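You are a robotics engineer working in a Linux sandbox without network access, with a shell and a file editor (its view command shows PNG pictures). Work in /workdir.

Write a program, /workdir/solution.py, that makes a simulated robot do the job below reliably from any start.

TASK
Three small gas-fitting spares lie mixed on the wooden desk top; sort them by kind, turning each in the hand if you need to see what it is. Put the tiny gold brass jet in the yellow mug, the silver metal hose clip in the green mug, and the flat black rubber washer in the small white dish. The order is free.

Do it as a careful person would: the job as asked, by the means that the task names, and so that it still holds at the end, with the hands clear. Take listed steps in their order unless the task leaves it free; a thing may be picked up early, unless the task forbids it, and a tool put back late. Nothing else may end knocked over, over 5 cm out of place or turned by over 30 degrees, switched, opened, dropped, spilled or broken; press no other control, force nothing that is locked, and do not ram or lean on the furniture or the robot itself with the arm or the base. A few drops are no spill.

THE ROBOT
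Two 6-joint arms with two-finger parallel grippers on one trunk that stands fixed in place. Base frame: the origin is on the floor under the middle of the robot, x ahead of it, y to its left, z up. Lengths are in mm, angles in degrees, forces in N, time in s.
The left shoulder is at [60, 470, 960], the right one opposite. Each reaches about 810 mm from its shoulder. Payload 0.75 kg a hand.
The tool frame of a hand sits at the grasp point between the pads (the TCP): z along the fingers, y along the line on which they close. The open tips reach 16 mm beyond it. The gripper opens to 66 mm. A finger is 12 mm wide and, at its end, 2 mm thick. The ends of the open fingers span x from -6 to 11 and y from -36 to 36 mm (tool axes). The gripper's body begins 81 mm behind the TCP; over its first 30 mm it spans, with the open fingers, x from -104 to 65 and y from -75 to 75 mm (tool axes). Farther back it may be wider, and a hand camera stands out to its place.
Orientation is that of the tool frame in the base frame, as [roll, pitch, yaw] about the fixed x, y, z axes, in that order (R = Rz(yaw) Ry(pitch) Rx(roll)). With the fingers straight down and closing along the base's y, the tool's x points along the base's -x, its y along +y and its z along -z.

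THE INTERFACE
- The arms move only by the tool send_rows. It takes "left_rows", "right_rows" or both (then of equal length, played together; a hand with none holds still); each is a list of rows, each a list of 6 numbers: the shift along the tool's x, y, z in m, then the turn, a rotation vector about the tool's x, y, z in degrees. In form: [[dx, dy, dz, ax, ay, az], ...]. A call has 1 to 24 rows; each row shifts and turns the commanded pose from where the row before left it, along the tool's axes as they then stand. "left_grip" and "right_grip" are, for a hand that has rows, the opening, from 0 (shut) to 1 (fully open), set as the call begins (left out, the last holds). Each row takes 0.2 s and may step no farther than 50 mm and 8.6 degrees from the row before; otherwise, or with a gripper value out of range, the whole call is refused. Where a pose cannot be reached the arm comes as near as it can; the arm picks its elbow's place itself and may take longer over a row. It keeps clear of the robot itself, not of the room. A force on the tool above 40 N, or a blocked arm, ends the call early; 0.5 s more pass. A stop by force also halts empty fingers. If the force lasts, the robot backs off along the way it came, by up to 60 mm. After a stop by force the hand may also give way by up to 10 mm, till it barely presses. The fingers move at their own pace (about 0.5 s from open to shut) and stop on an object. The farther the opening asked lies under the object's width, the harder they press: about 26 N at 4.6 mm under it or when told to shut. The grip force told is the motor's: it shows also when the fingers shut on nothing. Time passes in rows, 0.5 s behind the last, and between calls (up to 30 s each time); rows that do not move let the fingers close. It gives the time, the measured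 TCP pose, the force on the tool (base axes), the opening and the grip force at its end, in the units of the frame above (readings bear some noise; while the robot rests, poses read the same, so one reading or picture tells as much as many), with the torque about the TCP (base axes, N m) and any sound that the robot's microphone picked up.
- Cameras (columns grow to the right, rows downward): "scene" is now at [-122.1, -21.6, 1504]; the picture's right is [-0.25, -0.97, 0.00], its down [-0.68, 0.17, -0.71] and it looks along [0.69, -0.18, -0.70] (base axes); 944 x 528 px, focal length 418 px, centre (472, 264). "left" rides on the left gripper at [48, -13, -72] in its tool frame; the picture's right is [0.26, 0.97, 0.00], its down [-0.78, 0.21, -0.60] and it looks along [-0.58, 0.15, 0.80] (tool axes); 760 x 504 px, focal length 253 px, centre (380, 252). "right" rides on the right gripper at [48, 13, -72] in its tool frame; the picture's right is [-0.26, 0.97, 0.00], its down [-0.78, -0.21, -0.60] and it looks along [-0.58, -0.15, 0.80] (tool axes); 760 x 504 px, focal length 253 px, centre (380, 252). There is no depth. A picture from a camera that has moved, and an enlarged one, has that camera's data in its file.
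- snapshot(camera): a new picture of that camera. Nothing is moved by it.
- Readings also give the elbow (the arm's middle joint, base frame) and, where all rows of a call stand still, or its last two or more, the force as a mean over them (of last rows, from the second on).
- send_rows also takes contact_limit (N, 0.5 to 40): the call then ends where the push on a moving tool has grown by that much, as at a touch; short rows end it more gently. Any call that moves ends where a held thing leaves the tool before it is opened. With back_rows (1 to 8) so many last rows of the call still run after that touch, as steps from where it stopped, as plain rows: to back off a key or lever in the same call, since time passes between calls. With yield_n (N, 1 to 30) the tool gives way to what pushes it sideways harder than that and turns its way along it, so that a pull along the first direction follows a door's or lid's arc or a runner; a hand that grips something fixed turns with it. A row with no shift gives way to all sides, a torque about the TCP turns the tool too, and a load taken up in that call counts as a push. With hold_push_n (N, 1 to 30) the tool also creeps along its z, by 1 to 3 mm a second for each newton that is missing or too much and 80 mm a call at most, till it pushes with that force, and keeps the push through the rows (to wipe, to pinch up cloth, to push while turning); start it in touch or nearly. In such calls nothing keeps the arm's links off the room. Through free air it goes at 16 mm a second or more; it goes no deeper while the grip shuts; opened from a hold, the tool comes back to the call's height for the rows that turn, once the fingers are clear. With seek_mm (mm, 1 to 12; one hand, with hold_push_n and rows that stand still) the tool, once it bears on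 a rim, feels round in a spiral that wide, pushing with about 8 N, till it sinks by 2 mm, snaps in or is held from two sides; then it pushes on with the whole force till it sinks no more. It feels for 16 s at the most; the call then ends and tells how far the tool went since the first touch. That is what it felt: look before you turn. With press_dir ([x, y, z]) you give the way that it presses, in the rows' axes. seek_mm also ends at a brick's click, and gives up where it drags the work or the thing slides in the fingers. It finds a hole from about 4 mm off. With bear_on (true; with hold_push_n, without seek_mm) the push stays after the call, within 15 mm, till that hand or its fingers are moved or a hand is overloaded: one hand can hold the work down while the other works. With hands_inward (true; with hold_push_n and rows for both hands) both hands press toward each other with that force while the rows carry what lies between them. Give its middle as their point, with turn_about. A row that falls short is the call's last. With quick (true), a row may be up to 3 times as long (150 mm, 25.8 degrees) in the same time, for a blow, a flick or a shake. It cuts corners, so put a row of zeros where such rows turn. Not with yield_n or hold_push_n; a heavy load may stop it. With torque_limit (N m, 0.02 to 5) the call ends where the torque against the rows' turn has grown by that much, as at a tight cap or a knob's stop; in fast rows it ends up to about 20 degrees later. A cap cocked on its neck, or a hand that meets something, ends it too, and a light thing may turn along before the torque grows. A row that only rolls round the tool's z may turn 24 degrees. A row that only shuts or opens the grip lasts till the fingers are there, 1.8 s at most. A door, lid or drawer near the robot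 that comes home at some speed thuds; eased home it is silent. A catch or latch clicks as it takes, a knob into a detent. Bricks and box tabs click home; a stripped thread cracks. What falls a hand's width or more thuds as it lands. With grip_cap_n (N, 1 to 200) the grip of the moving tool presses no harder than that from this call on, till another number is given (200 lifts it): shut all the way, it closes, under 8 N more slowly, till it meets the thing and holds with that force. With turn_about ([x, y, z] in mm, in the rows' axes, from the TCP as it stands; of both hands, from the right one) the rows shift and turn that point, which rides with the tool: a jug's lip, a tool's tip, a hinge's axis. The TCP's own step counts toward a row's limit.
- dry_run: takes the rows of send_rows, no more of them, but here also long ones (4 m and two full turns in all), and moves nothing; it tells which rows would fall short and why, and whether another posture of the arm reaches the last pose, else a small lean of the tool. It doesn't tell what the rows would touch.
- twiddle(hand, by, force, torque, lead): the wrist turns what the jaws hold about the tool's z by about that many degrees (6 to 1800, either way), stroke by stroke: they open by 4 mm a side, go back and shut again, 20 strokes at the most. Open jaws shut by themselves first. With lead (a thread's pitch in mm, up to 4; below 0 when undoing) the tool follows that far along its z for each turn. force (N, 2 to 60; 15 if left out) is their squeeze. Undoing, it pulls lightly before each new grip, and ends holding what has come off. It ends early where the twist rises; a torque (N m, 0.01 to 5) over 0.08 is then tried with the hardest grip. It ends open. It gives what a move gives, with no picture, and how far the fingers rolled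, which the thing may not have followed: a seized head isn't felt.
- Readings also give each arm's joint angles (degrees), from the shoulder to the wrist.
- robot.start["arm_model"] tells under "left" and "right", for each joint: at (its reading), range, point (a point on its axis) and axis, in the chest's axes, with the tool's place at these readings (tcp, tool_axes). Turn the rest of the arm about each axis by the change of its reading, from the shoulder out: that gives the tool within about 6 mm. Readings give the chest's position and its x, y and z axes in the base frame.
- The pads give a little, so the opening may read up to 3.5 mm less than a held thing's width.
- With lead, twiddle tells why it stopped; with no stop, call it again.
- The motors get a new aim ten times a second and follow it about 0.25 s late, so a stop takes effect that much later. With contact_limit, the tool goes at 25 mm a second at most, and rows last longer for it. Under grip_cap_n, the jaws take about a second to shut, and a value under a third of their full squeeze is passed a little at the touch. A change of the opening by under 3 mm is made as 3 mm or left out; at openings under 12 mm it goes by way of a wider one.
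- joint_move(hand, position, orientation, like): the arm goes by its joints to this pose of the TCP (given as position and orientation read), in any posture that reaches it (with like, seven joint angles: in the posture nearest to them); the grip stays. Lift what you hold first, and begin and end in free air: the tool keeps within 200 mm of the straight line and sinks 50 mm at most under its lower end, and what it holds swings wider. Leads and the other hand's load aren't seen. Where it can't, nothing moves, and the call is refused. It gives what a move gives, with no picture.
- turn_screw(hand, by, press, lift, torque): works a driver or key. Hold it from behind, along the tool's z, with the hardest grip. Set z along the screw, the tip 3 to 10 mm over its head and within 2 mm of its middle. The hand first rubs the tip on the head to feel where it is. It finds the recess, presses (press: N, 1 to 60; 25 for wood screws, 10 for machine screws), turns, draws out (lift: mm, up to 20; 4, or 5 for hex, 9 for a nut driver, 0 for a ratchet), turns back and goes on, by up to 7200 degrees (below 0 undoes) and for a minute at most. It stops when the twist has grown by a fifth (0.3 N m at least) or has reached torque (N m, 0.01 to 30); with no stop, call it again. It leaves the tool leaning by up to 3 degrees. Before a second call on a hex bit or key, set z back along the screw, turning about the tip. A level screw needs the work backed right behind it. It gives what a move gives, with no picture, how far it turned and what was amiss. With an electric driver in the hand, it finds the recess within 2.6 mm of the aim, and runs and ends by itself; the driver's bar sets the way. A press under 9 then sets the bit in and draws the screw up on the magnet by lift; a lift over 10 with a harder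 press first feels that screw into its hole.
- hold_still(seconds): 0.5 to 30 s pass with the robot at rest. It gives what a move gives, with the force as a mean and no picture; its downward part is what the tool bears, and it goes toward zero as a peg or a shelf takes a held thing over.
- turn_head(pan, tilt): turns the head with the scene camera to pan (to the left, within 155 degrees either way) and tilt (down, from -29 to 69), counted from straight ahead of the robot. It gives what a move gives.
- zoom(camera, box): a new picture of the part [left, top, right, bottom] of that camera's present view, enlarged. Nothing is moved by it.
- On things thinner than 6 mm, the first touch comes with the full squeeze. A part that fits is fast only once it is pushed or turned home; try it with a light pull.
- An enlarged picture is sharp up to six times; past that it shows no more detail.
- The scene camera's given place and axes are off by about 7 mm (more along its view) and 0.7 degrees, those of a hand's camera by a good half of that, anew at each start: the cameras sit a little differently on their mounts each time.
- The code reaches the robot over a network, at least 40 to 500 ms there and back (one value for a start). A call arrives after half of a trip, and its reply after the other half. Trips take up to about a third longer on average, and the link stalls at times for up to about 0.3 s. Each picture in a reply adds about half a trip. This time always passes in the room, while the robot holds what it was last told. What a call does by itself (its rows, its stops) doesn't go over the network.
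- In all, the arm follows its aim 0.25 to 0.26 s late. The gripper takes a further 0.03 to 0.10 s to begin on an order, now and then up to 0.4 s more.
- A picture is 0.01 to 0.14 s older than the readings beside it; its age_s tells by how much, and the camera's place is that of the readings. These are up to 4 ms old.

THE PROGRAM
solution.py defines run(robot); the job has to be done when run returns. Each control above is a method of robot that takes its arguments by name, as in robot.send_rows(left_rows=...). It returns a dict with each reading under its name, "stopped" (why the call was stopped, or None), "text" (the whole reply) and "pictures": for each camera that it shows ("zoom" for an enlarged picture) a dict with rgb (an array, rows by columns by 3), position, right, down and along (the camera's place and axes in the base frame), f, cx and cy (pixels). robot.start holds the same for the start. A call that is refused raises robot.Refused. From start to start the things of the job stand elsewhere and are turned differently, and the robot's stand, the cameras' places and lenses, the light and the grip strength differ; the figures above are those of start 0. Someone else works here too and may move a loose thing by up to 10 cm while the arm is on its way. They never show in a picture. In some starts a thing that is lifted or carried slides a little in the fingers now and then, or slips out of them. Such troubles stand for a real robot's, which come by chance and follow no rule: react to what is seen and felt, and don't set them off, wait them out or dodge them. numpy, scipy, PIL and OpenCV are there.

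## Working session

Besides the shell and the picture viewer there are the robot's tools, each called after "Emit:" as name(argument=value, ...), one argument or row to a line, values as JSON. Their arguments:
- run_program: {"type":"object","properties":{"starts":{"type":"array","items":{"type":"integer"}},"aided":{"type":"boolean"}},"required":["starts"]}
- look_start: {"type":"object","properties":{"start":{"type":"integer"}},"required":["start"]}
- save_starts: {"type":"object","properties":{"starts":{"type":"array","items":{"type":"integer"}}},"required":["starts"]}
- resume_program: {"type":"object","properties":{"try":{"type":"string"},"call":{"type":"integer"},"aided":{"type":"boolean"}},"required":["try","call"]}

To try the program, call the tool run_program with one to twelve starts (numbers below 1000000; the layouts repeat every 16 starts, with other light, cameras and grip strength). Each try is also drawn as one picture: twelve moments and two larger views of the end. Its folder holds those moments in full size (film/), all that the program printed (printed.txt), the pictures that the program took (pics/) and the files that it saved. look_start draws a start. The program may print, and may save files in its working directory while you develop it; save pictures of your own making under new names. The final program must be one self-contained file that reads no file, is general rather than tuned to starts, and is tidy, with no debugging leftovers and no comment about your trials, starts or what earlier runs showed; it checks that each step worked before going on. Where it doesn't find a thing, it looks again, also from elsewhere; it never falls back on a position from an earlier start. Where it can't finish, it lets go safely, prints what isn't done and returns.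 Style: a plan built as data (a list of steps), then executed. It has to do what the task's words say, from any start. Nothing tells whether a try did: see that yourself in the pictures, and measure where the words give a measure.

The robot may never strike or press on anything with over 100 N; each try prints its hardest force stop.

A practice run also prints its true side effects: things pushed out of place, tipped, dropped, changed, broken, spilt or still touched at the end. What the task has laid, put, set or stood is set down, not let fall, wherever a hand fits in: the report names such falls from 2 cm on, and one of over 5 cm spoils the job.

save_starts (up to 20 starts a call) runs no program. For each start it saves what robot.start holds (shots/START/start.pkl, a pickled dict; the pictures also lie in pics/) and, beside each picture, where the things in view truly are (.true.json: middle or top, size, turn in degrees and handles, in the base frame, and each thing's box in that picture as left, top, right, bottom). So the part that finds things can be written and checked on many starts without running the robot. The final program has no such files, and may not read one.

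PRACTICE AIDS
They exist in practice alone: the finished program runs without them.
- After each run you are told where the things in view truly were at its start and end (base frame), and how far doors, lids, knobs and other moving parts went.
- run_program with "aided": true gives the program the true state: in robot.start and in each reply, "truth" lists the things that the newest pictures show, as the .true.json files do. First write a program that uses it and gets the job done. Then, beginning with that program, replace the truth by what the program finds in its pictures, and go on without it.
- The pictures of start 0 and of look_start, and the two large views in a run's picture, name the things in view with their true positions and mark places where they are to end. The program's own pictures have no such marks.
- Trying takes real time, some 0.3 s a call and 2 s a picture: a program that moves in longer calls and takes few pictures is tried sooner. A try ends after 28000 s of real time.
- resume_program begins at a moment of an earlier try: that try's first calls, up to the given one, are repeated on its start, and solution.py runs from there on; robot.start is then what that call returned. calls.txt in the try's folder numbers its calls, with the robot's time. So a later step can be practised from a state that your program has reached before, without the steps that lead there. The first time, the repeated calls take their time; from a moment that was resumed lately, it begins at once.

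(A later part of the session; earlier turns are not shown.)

View /tmp/m0.png

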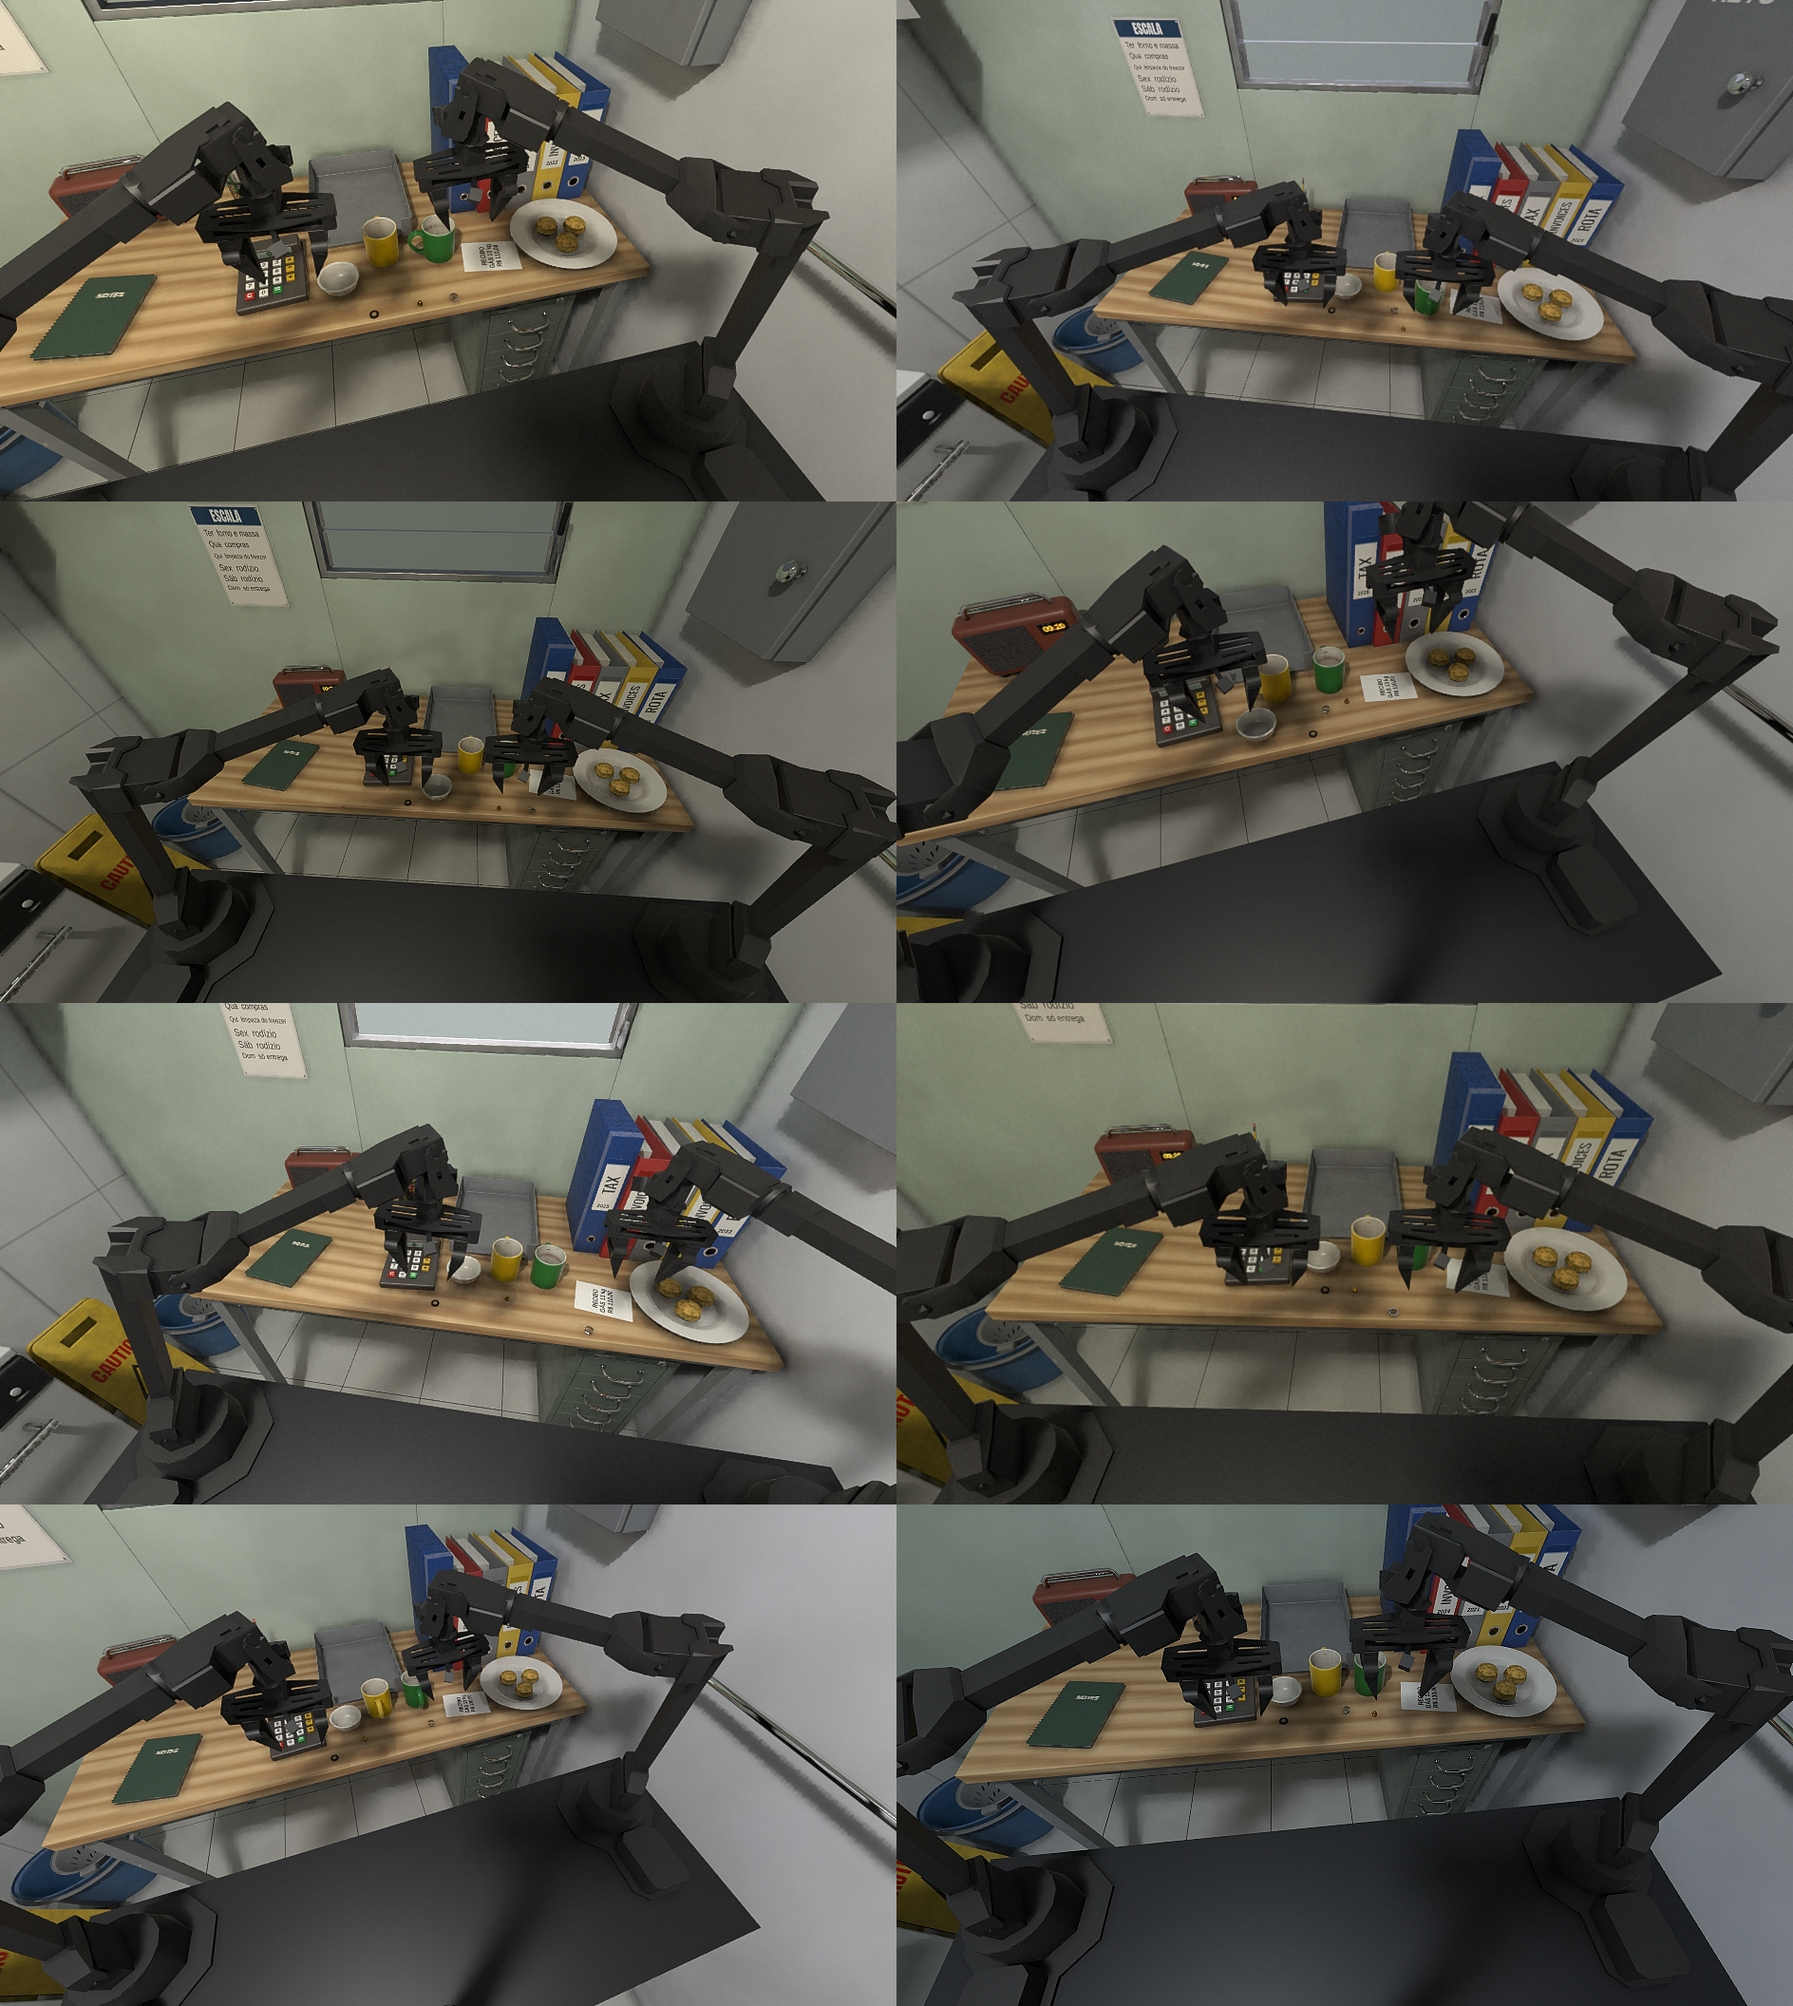

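View /tmp/m1.png

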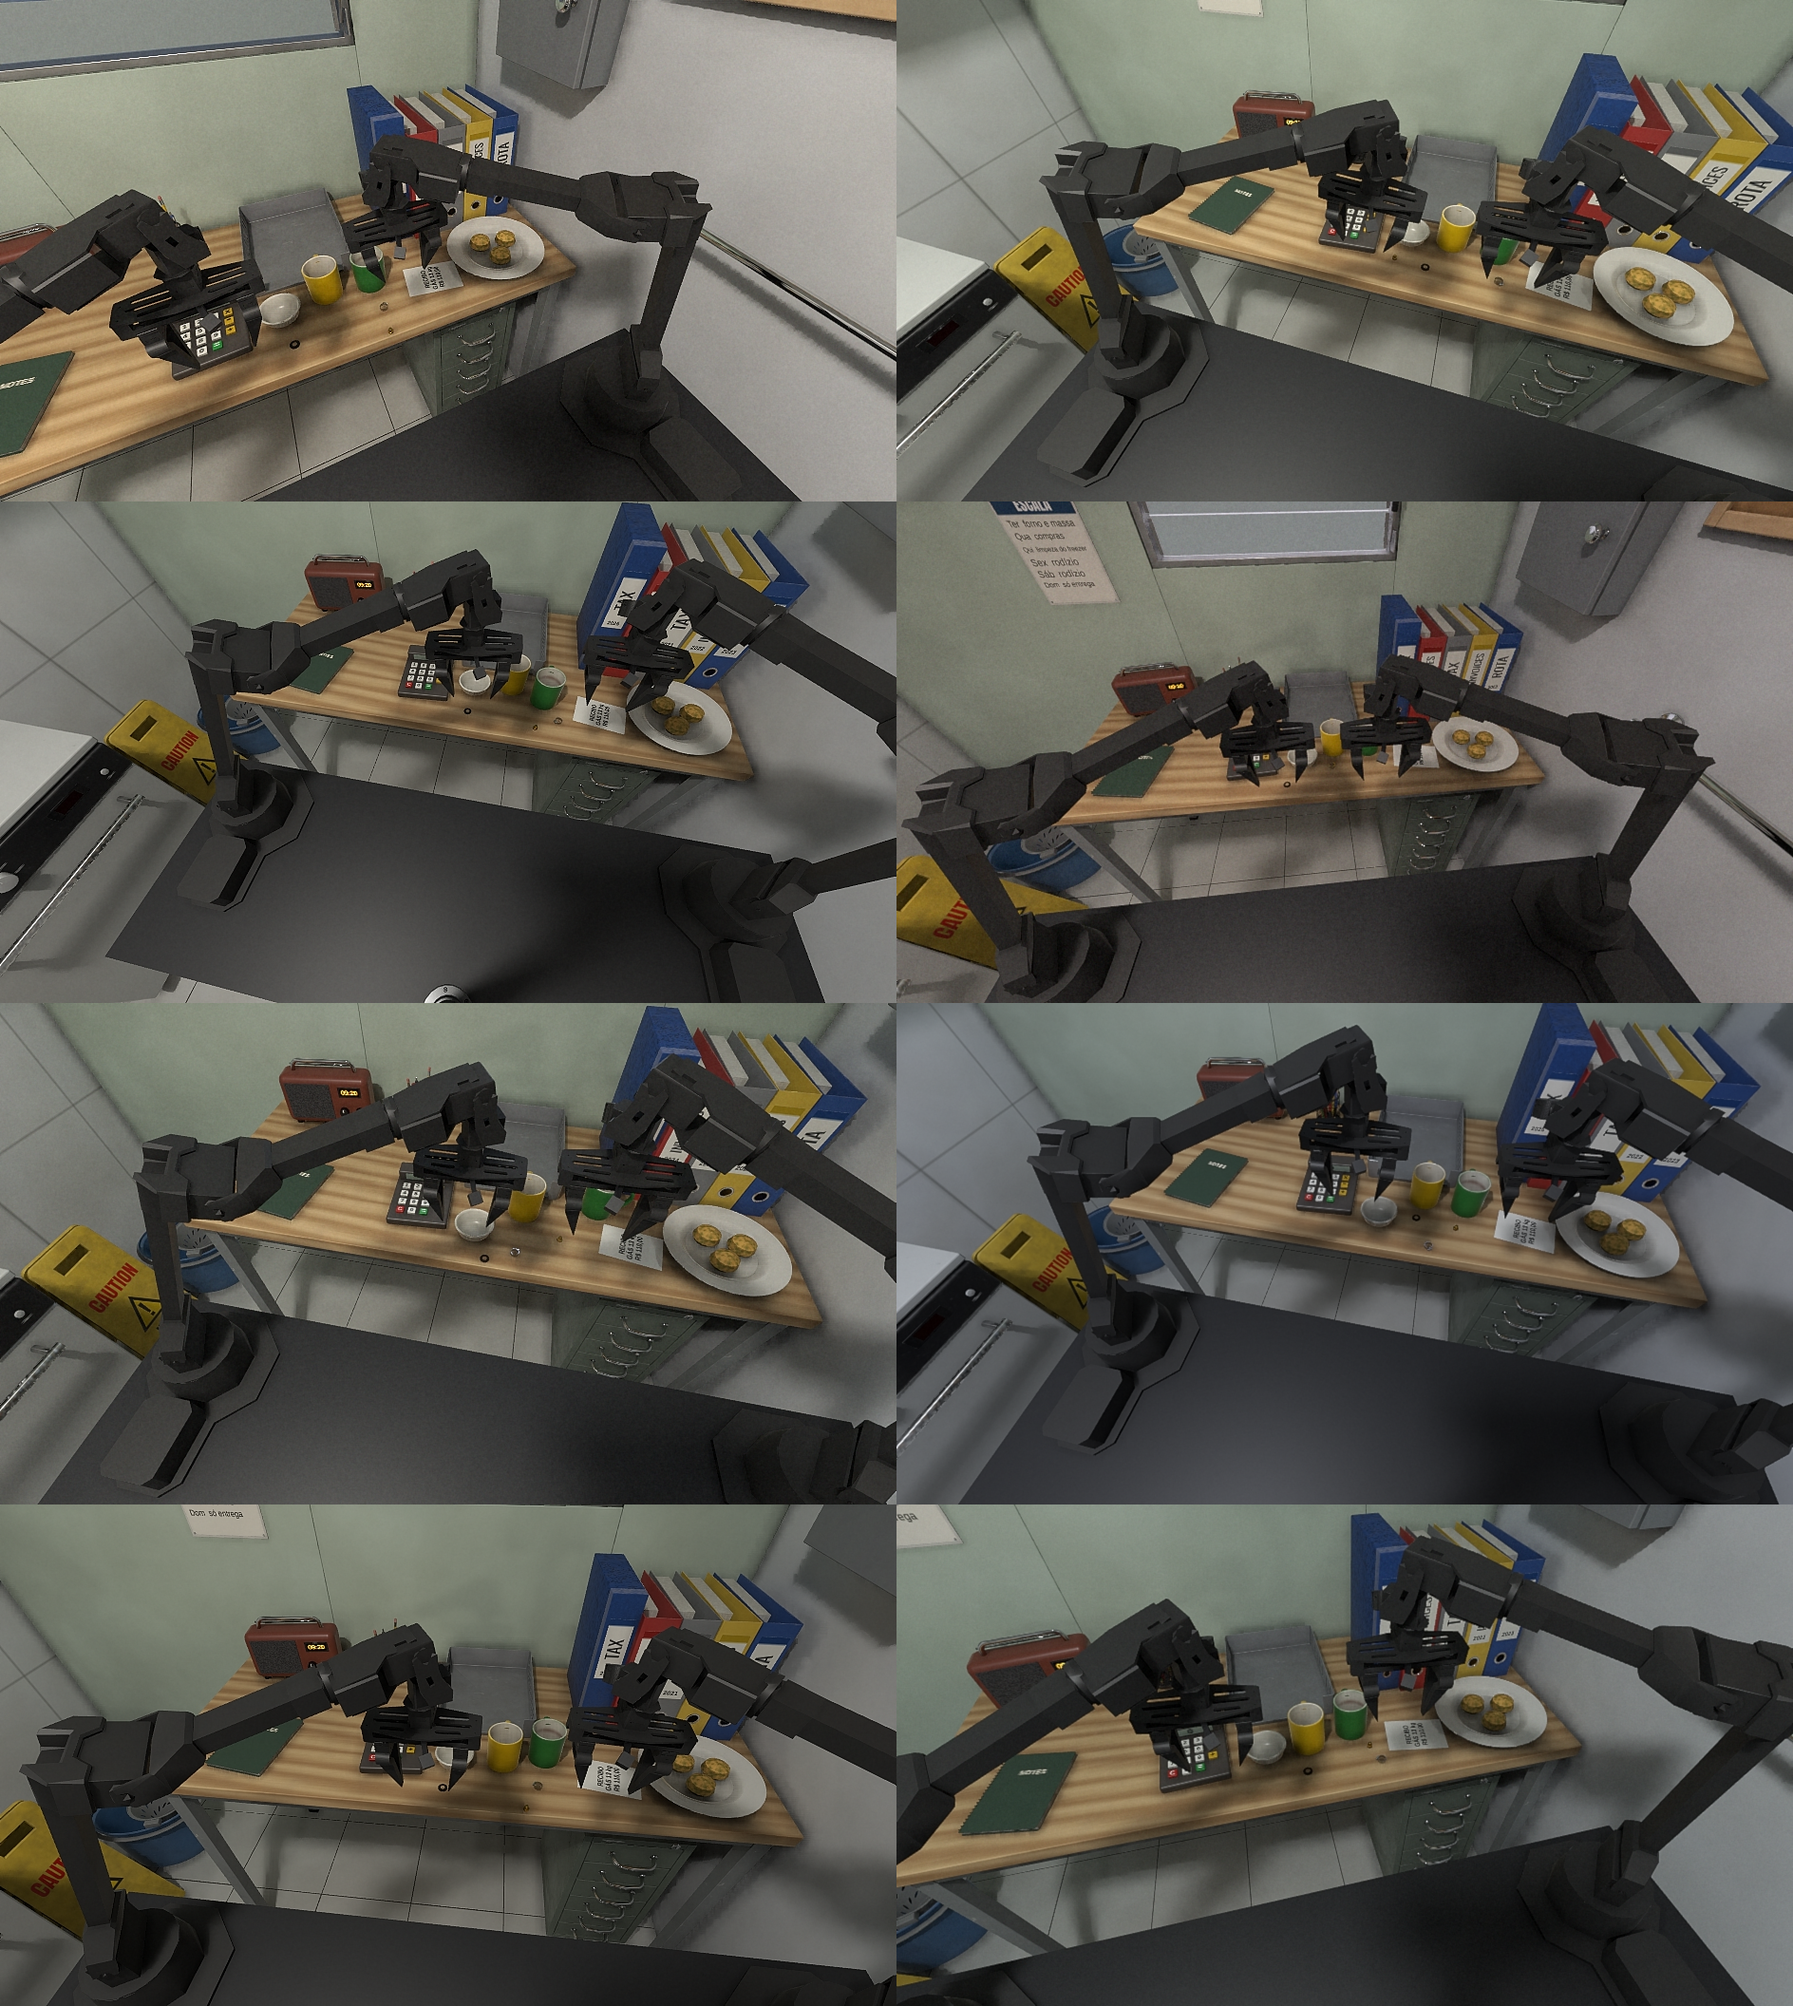

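```bash
mkdir -p /workdir/dev && cd /workdir && cat > dev/base.py <<'EOF'
import numpy as np, cv2, pickle, time
from scipy.spatial.transform import Rotation as Rot
np.set_printoptions(precision=1, suppress=True, linewidth=160)
DOWN = np.diag([-1.0, 1.0, -1.0])
def rz(a): return Rot.from_euler('z', a, degrees=True).as_matrix()
def ry(a): return Rot.from_euler('y', a, degrees=True).as_matrix()
def rx(a): return Rot.from_euler('x', a, degrees=True).as_matrix()
LOG = []
class Arm:
    def __init__(s, robot, side):
        s.robot, s.side = robot, side
        s.take(robot.start)
        s.cp, s.cR = s.p.copy(), s.R.copy()
    def take(s, r):
        s.r = r
        s.p = np.array(r[s.side + '_position'], float)
        s.R = Rot.from_euler('xyz', r[s.side + '_orientation'], degrees=True).as_matrix()
    def rows(s, p, R, step=40, turn=8, n=None):
        d = np.asarray(p, float) - s.cp
        rv = Rot.from_matrix(s.cR.T @ R).as_rotvec(degrees=True)
        n = n or max(1, int(np.ceil(np.linalg.norm(d) / step)), int(np.ceil(np.linalg.norm(rv) / turn)))
        out = []; Rc = s.cR
        for i in range(n):
            out.append([*map(float, Rc.T @ d / n / 1000), *map(float, rv / n)])
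            Rc = Rc @ Rot.from_rotvec(rv / n, degrees=True).as_matrix()
        return out
    def go(s, p, R=None, grip=None, step=40, rest=0, tag='', **kw):
        R = s.cR if R is None else R
        rows = s.rows(p, R, step) + [[0.0] * 6] * rest
        while rows:
            a = {s.side + '_rows': rows[:24]}
            if grip is not None: a[s.side + '_grip'] = grip
            r = s.robot.send_rows(**a, **kw)
            rows = rows[24:]
            s.take(r)
            if r['stopped']: break
        s.cp, s.cR = np.array(p, float), R
        e = Rot.from_matrix(s.R @ s.cR.T).as_rotvec(degrees=True)
        print(tag, s.side, 't', r['time_s'], 'cmd', s.cp, 'off', s.p - s.cp, 'rot', e, 'F', r[s.side + '_ft_force'], 'gap', r[s.side + '_finger_gap'], r[s.side + '_grasp_force'], r['stopped'], list(r['pictures']))
        return r
def keep(tag, r):
    LOG.append((tag, r))
def dump():
    pickle.dump(LOG, open('log.pkl', 'wb'))
EOF
cat > dev/e1.py <<'EOF'
def run(robot):
    L, R = Arm(robot, 'left'), Arm(robot, 'right')
    print(robot.start.keys())
    for i in range(3):
        r = R.go(R.cp, tag='zero')
    print(r['text'])
    L.go([250, 330, 1100], DOWN)
    r = R.go([280, -330, 1100], DOWN)
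    r = robot.turn_head(pan=-3, tilt=47); print(r['text'], list(r['pictures']))
    r = robot.snapshot(camera='scene'); keep('scene', r); print(r['text'])
    r = robot.zoom(camera='scene', box=[330, 190, 620, 352]); keep('zoom', r); print(r['text'])
    print({k: (v if k != 'rgb' else v.shape) for k, v in r['pictures']['zoom'].items()})
    # finger shape: the tool's x along the view, then the tool's y along the view
    cam = np.array(r['pictures']['zoom']['position'])
    for name, Rt in (('front', ry(-47) @ DOWN), ('side', ry(-47) @ rz(90) @ DOWN)):
        for g in (1, 0.3, 0):
            R.go([300, -30, 1060], Rt, grip=g, rest=3)
            r = robot.zoom(camera='scene', box=[380, 130, 600, 310]); keep(f'{name}{g}', r)
            r = robot.snapshot(camera='right'); keep(f'{name}{g}h', r)
    R.go([300, -100, 1060], DOWN, grip=1)
    for z in (1000, 950, 900, 870, 850):
        R.go([421, -99, z], DOWN, rest=2)
        r = robot.snapshot(camera='right'); keep(f'z{z}', r)
    print(r['truth'])
    r = robot.zoom(camera='right', box=[280, 100, 480, 300]); keep('hz', r)
    print({k: (v if k != 'rgb' else v.shape) for k, v in r['pictures']['zoom'].items()})
    R.go([421, -99, 1000], DOWN, rest=2)
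    dump()
EOF
cat dev/base.py dev/e1.py > solution.py
```

```text
(no output)
```

Emit:
run_program(
  starts=[0],
  aided=true,
)

```text
start 0: the program ran to its end; ended at 53 s after 39 calls; force stops 0; side effects: none; picture: runs/002_start0/film.png
truly, at the start (base frame, mm): brass jet middle [421.0, -99.0, 806.0], turned 18.0 degrees; mug middle [608.0, -40.0, 847.0], turned 0.0 degrees; hose clip middle [421.0, -176.0, 804.0], turned 116.0 degrees; mug middle [568.0, -158.0, 847.0], turned 91.0 degrees; gas washer middle [418.0, 3.0, 801.0], turned 108.0 degrees; small dish middle [518.0, 68.0, 818.0], turned 84.0 degrees; calculator equals key middle [518.0, 201.0, 825.0], slid to -0.0 (shut 0.0, open 3.0); calculator zero key middle [516.0, 230.0, 825.0], slid to -0.0 (shut 0.0, open 3.0); calculator plus key middle [549.0, 175.0, 825.0], slid to -0.0 (shut 0.0, open 3.0); calculator clear key middle [514.0, 259.0, 825.0], slid to -0.0 (shut 0.0, open 3.0); calculator nine key middle [547.0, 204.0, 825.0], slid to -0.0 (shut 0.0, open 3.0); gas receipt middle [530.0, -300.0, 800.0], its own corners [[469.0, -360.0, 800.0], [567.0, -378.0, 800.0], [591.0, -240.0, 800.0], [493.0, -222.0, 800.0]], 100% lying open; calculator eight key middle [545.0, 232.0, 825.0], slid to -0.0 (shut 0.0, open 3.0); calculator minus key middle [578.0, 177.0, 825.0], slid to -0.0 (shut 0.0, open 3.0); calculator seven key middle [543.0, 261.0, 825.0], slid to -0.0 (shut 0.0, open 3.0); calculator six key middle [576.0, 206.0, 825.0], slid to -0.0 (shut 0.0, open 3.0)
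truly, at the end (base frame, mm): brass jet middle [421.0, -99.0, 806.0], turned 18.0 degrees; mug middle [608.0, -40.0, 847.0], turned 0.0 degrees; hose clip middle [421.0, -176.0, 804.0], turned 116.0 degrees; mug middle [568.0, -158.0, 847.0], turned 91.0 degrees; gas washer middle [418.0, 3.0, 801.0], turned 108.0 degrees; small dish middle [518.0, 68.0, 818.0], turned 84.0 degrees; gas receipt middle [530.0, -300.0, 800.0], its own corners [[469.0, -360.0, 800.0], [567.0, -378.0, 800.0], [591.0, -240.0, 800.0], [493.0, -222.0, 800.0]], 100% lying open; calculator plus key middle [549.0, 175.0, 825.0], slid to -0.0 (shut 0.0, open 3.0); calculator equals key middle [518.0, 201.0, 825.0], slid to -0.0 (shut 0.0, open 3.0); calculator minus key middle [578.0, 177.0, 825.0], slid to -0.0 (shut 0.0, open 3.0); calculator nine key middle [547.0, 204.0, 825.0], slid to -0.0 (shut 0.0, open 3.0); calculator times key middle [606.0, 179.0, 825.0], slid to -0.0 (shut 0.0, open 3.0); calculator six key middle [576.0, 206.0, 825.0], slid to -0.0 (shut 0.0, open 3.0); calculator zero key middle [516.0, 230.0, 825.0], slid to -0.0 (shut 0.0, open 3.0); calculator eight key middle [545.0, 232.0, 825.0], slid to -0.0 (shut 0.0, open 3.0); calculator clear key middle [514.0, 259.0, 825.0], slid to -0.0 (shut 0.0, open 3.0)
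truly, parts that move: calculator equals key slides from 0 (shut) to 3 (open) mm: -0 at the start, -0 to -0 on the way, -0 at the end; calculator zero key slides from 0 (shut) to 3 (open) mm: -0 at the start, -0 to -0 on the way, -0 at the end; calculator plus key slides from 0 (shut) to 3 (open) mm: -0 at the start, -0 to -0 on the way, -0 at the end; calculator clear key slides from 0 (shut) to 3 (open) mm: -0 at the start, -0 to -0 on the way, -0 at the end; calculator nine key slides from 0 (shut) to 3 (open) mm: -0 at the start, -0 to -0 on the way, -0 at the end; calculator eight key slides from 0 (shut) to 3 (open) mm: -0 at the start, -0 to -0 on the way, -0 at the end; calculator minus key slides from 0 (shut) to 3 (open) mm: -0 at the start, -0 to -0 on the way, -0 at the end; calculator seven key slides from 0 (shut) to 3 (open) mm: -0 at the start, -0 to -0 on the way, -0 at the end
ot_top_z': [800.0, 803.0]}, {'name': 'small dish', 'centre': [518.0, 68.0, 818.0], 'size': [90.0, 88.0, 36.0], 'yaw': 84.0, 'tilt': 0, 'foot_top_z': [800.0, 836.0]}, {'name': 'gas receipt', 'centre': [530.0, -300.0, 800.0], 'corners': [[591.0, -240.0, 800.0], [493.0, -222.0, 800.0], [469.0, -360.0, 800.0], [567.0, -378.0, 800.0]], 'top_z': 801.0, 'own_corners': [[469.0, -360.0, 800.0], [567.0, -378.0, 800.0], [591.0, -240.0, 800.0], [493.0, -222.0, 800.0]], 'lies_open': 1.0}, {'name': 'calculator plus key', 'centre': [549.0, 175.0, 825.0], 'handles': [[549.0, 175.0, 828.0]], 'moves': 'slides', 'axis': [0.0, 0.0, -1.0], 'now': -0.0, 'shut_open': [0.0, 3.0]}, {'name': 'calculator equals key', 'centre': [518.0, 201.0, 825.0], 'handles': [[518.0, 201.0, 828.0]], 'moves': 'slides', 'axis': [0.0, 0.0, -1.0], 'now': -0.0, 'shut_open': [0.0, 3.0]}, {'name': 'calculator minus key', 'centre':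 [578.0, 177.0, 825.0], 'handles': [[578.0, 177.0, 828.0]], 'moves': 'slides', 'axis': [0.0, 0.0, -1.0], 'now': -0.0, 'shut_open': [0.0, 3.0]}, {'name': 'calculator nine key', 'centre': [547.0, 204.0, 825.0], 'handles': [[547.0, 204.0, 828.0]], 'moves': 'slides', 'axis': [0.0, 0.0, -1.0], 'now': -0.0, 'shut_open': [0.0, 3.0]}, {'name': 'calculator times key', 'centre': [606.0, 179.0, 825.0], 'handles': [[606.0, 179.0, 828.0]], 'moves': 'slides', 'axis': [0.0, 0.0, -1.0], 'now': -0.0, 'shut_open': [0.0, 3.0]}, {'name': 'calculator six key', 'centre': [576.0, 206.0, 825.0], 'handles': [[576.0, 206.0, 828.0]], 'moves': 'slides', 'axis': [0.0, 0.0, -1.0], 'now': -0.0, 'shut_open': [0.0, 3.0]}, {'name': 'calculator zero key', 'centre': [516.0, 230.0, 825.0], 'handles': [[516.0, 230.0, 828.0]], 'moves': 'slides', 'axis': [0.0, 0.0, -1.0], 'now': -0.0, 'shut_open': [0.0, 3.0]}, {'name': 'calculator eight key', 'centre': [545.0, 232.0, 825.0], 'handles': [[545.0, 232.0, 828.0]], 'moves': 'slides', 'axis': [0.0, 0.0, -1.0], 'now': -0.0, 'shut_open': [0.0, 3.0]}, {'name': 'calculator three key', 'centre': [604.0, 208.0, 825.0], 'handles': [[604.0, 208.0, 828.0]], 'moves': 'slides', 'axis': [0.0, 0.0, -1.0], 'now': -0.0, 'shut_open': [0.0, 3.0]}]
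{'position': array([373.9, -86.4, 933. ]), 'right': array([0.3, 1. , 0. ]), 'down': array([ 0.8, -0.2,  0.6]), 'along': array([ 0.6, -0.1, -0.8]), 'f': 638.4, 'cx': 380.0, 'cy': 383.0, 'age_s': 0.033, 'rgb': (504, 760, 3)}
 right t 53.0 cmd [ 421.  -99. 1000.] off [ -0.6  -1.4 -19.6] rot [-1.5  1.5  0. ] F [-2.1, -3.3, -10.3] gap 65.8 0.0 None []
```

```bash
cd /workdir/runs/002_start0; ls . pics film; cut -c1-260 printed.txt | grep -v "^\[{" | head -120; cat calls.txt | cut -c1-150 | head -8
```

```text
.:
calls.txt
film
film.png
log.pkl
pics
printed.txt
solution.py

film:
00_0s.png
01_6s.png
02_9s.png
03_15s.png
04_20s.png
05_26s.png
06_26s.png
07_33s.png
08_40s.png
09_45s.png
10_51s.png
11_53s.png

pics:
000_left.json
000_left.png
000_right.json
000_right.png
000_scene.json
000_scene.png
008_scene.json
008_scene.png
009_zoom.json
009_zoom.png
011_zoom.json
011_zoom.png
012_right.json
012_right.png
015_zoom.json
015_zoom.png
016_right.json
016_right.png
019_zoom.json
019_zoom.png
020_right.json
020_right.png
023_zoom.json
023_zoom.png
024_right.json
024_right.png
026_zoom.json
026_zoom.png
027_right.json
027_right.png
030_zoom.json
030_zoom.png
031_right.json
031_right.png
035_right.json
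035_right.png
037_right.json
037_right.png
039_right.json
039_right.png
042_right.json
042_right.png
044_right.json
044_right.png
045_zoom.json
045_zoom.png
dict_keys(['stopped', 'text', 'time_s', 'left_position', 'left_orientation', 'left_ft_force', 'left_moment', 'left_finger_gap', 'left_grasp_force', 'left_joint angles', 'left_elbow', 'right_position', 'right_orientation', 'right_ft_force', 'right_moment', 'rig
zero right t 1.0 cmd [ 309.4 -172.4 1129. ] off [0.  0.1 0. ] rot [0. 0. 0.] F [-1.1, -1.5, -1.7] gap 65.9 0.0 None []
zero right t 2.1 cmd [ 309.4 -172.4 1129. ] off [0.  0.1 0. ] rot [0. 0. 0.] F [-1.3, -2.2, -0.8] gap 65.9 0.1 None []
zero right t 3.4 cmd [ 309.4 -172.4 1129. ] off [0.  0.2 0. ] rot [0. 0. 0.] F [-0.9, -1.2, -0.4] gap 65.9 0.1 None []
time_s: 3.4
left_position: [275.7, 92.3, 1116.4]
left_orientation: [179.5, -0.3, 179.9]
left_ft_force: [0.8, -0.3, 0.8]
left_mean force: [0.59, -0.58, 0.87]
left_moment: [0.12, 0.11, 0.0]
left_finger_gap: 65.9
left_grasp_force: 0.1
left_joint angles: [60.3, 18.3, 0.0, 54.2, 0.0, 108.1, 60.1]
left_elbow: [134.9, 339.0, 1225.8]
right_position: [309.4, -172.2, 1129.0]
right_orientation: [-179.6, -0.4, -179.9]
right_ft_force: [-0.9, -1.2, -0.4]
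right_mean force: [-0.6, -1.18, -1.21]
right_moment: [0.04, -0.01, -0.01]
right_finger_gap: 65.9
right_grasp_force: 0.1
right_joint angles: [50.0, 8.1, 0.0, 66.4, 0.1, 106.1, 49.9]
right_elbow: [124.9, -391.9, 1249.0]
right joints allow a turn about the tool's z of: [120.0, -220.0]
chest position: [-0.1, -0.1, 960.2]
chest axes: [[1.0, 0.0, 0.0], [0.0, 1.0, 0.0], [0.0, 0.0, 1.0]]
head pan, tilt: [-14.3, 44.5]
 left t 5.6 cmd [ 250.  330. 1100.] off [ 3.6 -4.7 -1.8] rot [-0.1  0.6  0. ] F [9.4, -7.6, 9.3] gap 65.9 0.0 None []
 right t 7.5 cmd [ 280. -330. 1100.] off [-0.4  0.2 -1.1] rot [-0.2  0.6 -0.1] F [10.7, 7.5, 9.5] gap 65.9 0.0 None []
time_s: 9.1
left_position: [253.2, 327.1, 1097.1]
left_orientation: [-179.8, -0.6, -179.9]
left_ft_force: [8.7, -6.7, 6.2]
left_moment: [0.28, 0.2, 0.04]
left_finger_gap: 65.9
left_grasp_force: 0.1
left_joint angles: [36.0, -21.8, 0.0, 104.9, 0.6, 97.4, 36.1]
left_elbow: [14.0, 503.1, 1261.2]
right_position: [279.4, -331.5, 1098.3]
right_orientation: [-179.8, -0.6, 179.9]
right_ft_force: [9.4, 8.0, 8.0]
right_moment: [-0.21, 0.37, -0.04]
right_finger_gap: 65.9
right_grasp_force: 0.1
right_joint angles: [32.1, -18.1, 0.0, 101.5, 0.2, 97.3, 32.2]
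right_elbow: [29.0, -489.1, 1264.2]
chest position: [-0.1, -0.1, 960.2]
chest axes: [[1.0, 0.0, 0.0], [0.0, 1.0, 0.0], [0.0, 0.0, 1.0]]
head pan, tilt: [-2.9, 47.0] []
taken
3.25 times; it has an f, cx and cy of its own
{'position': array([-121.9,   -4.4, 1500.2]), 'right': array([-0.1, -1. ,  0. ]), 'down': array([-0.7,  0. , -0.7]), 'along': array([ 0.7, -0. , -0.7]), 'f': 1361.5, 'cx': 462.2, 'cy': 241.2, 'age_s': 0.024, 'rgb': (528, 944, 3)}
 right t 13.5 cmd [ 300.  -30. 1060.] off [-0.1 -0.6  1.1] rot [-0.1 -0.1  0. ] F [-2.3, -19.6, -6.3] gap 65.9 0.2 None []
 right t 16.9 cmd [ 300.  -30. 1060.] off [-0.2 -0.1  1.4] rot [ 0.1 -0.2 -0.1] F [-2.1, -12.3, -3.2] gap 20.2 0.0 None []
 right t 20.5 cmd [ 300.  -30. 1060.] off [-0.4 -0.2  1.6] rot [ 0.1 -0.2 -0.1] F [-2.0, -15.4, -4.3] gap 0.0 19.2 None []
 right t 25.8 cmd [ 300.  -30. 1060.] off [-0.3 -0.2  0.2] rot [ 0.1 -0.2 -0.2] F [2.1, 8.5, 5.2] gap 65.9 0.1 None []
 right t 29.2 cmd [ 300.  -30. 1060.] off [-0.6 -0.3 -0.1] rot [-0.  -0.2 -0.2] F [-0.2, -3.9, -2.0] gap 19.8 0.1 None []
 right t 32.6 cmd [ 300.  -30. 1060.] off [-0.7 -0.3 -0.3] rot [-0.  -0.2 -0.2] F [1.8, 4.4, 2.8] gap 0.0 20.8 None []
 right t 37.5 cmd [ 300. -100. 1060.] off [ 0.9  3.9 -9.6] rot [-1.3  0.3  0.6] F [13.4, 20.5, 8.3] gap 65.8 0.0 None []
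 right t 39.6 cmd [ 421.  -99. 1000.] off [-0.2 -1.8  1.8] rot [ 0.2 -0.2 -0.1] F [-20.0, -19.1, -9.7] gap 65.8 0.1 None []
 right t 42.1 cmd [421. -99. 950.] off [2.3 0.8 9. ] rot [ 0.5 -0.5 -0.1] F [4.0, 3.7, 7.4] gap 65.8 0.0 None []
 right t 44.6 cmd [421. -99. 900.] off [2.6 0.9 7.4] rot [ 0.5 -0.5 -0.1] F [4.7, 4.2, 7.2] gap 65.8 0.0 None []
 right t 47.0 cmd [421. -99. 870.] off [ 3.3  1.9 10.7] rot [ 0.6 -0.5 -0.1] F [4.7, 3.1, 6.4] gap 65.8 0.0 None []
 right t 49.4 cmd [421. -99. 850.] off [ 2.5  1.4 10.9] rot [ 0.5 -0.5 -0.1] F [3.4, 4.7, 6.8] gap 65.8 0.1 None []
{'position': array([373.9, -86.4, 933. ]), 'right': array([0.3, 1. , 0. ]), 'down': array([ 0.8, -0.2,  0.6]), 'along': array([ 0.6, -0.1, -0.8]), 'f': 638.4, 'cx': 380.0, 'cy': 383.0, 'age_s': 0.033, 'rgb': (504, 760, 3)}
 right t 53.0 cmd [ 421.  -99. 1000.] off [ -0.6  -1.4 -19.6] rot [-1.5  1.5  0. ] F [-2.1, -3.3, -10.3] gap 65.8 0.0 None []
1 1.0 s send_rows
2 2.1 s send_rows
3 3.4 s send_rows
4 5.6 s send_rows
5 7.5 s send_rows
6 9.1 s turn_head
7 9.5 s snapshot
8 10.1 s zoom
```

```bash
cd /workdir; cat > dev/mont.py <<'EOF'
import sys
from PIL import Image, ImageDraw
def mont(files, cols, out, scale=1.0, crop=None):
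    ims=[Image.open(f).convert('RGB') if isinstance(f,str) else Image.fromarray(f) for f in files]
    if crop: ims=[i.crop(crop) for i in ims]
    ims=[i.resize((int(i.width*scale),int(i.height*scale)),Image.LANCZOS) for i in ims]
    w=max(i.width for i in ims);h=max(i.height for i in ims)
    W=Image.new('RGB',(w*cols,h*((len(ims)+cols-1)//cols)))
    for k,i in enumerate(ims):
        if isinstance(files[k],str): ImageDraw.Draw(i).text((3,3),'/'.join(files[k].split('/')[-3:]),fill=(255,255,0))
        W.paste(i,((k%cols)*w,(k//cols)*h))
    W.save(out)
if __name__=='__main__':
    mont(sys.argv[3:],int(sys.argv[1]),'/tmp/m.png',float(sys.argv[2]))
EOF
P=runs/002_start0/pics; python3 dev/mont.py 2 0.8 $P/009_zoom.png $P/011_zoom.png $P/015_zoom.png $P/019_zoom.png $P/023_zoom.png $P/030_zoom.png; cp /tmp/m.png /tmp/m1.png;  python3 dev/mont.py 2 1 $P/016_right.png $P/020_right.png $P/037_right.png $P/039_right.png $P/044_right.png $P/045_zoom.png
```

```text
(no output)
```

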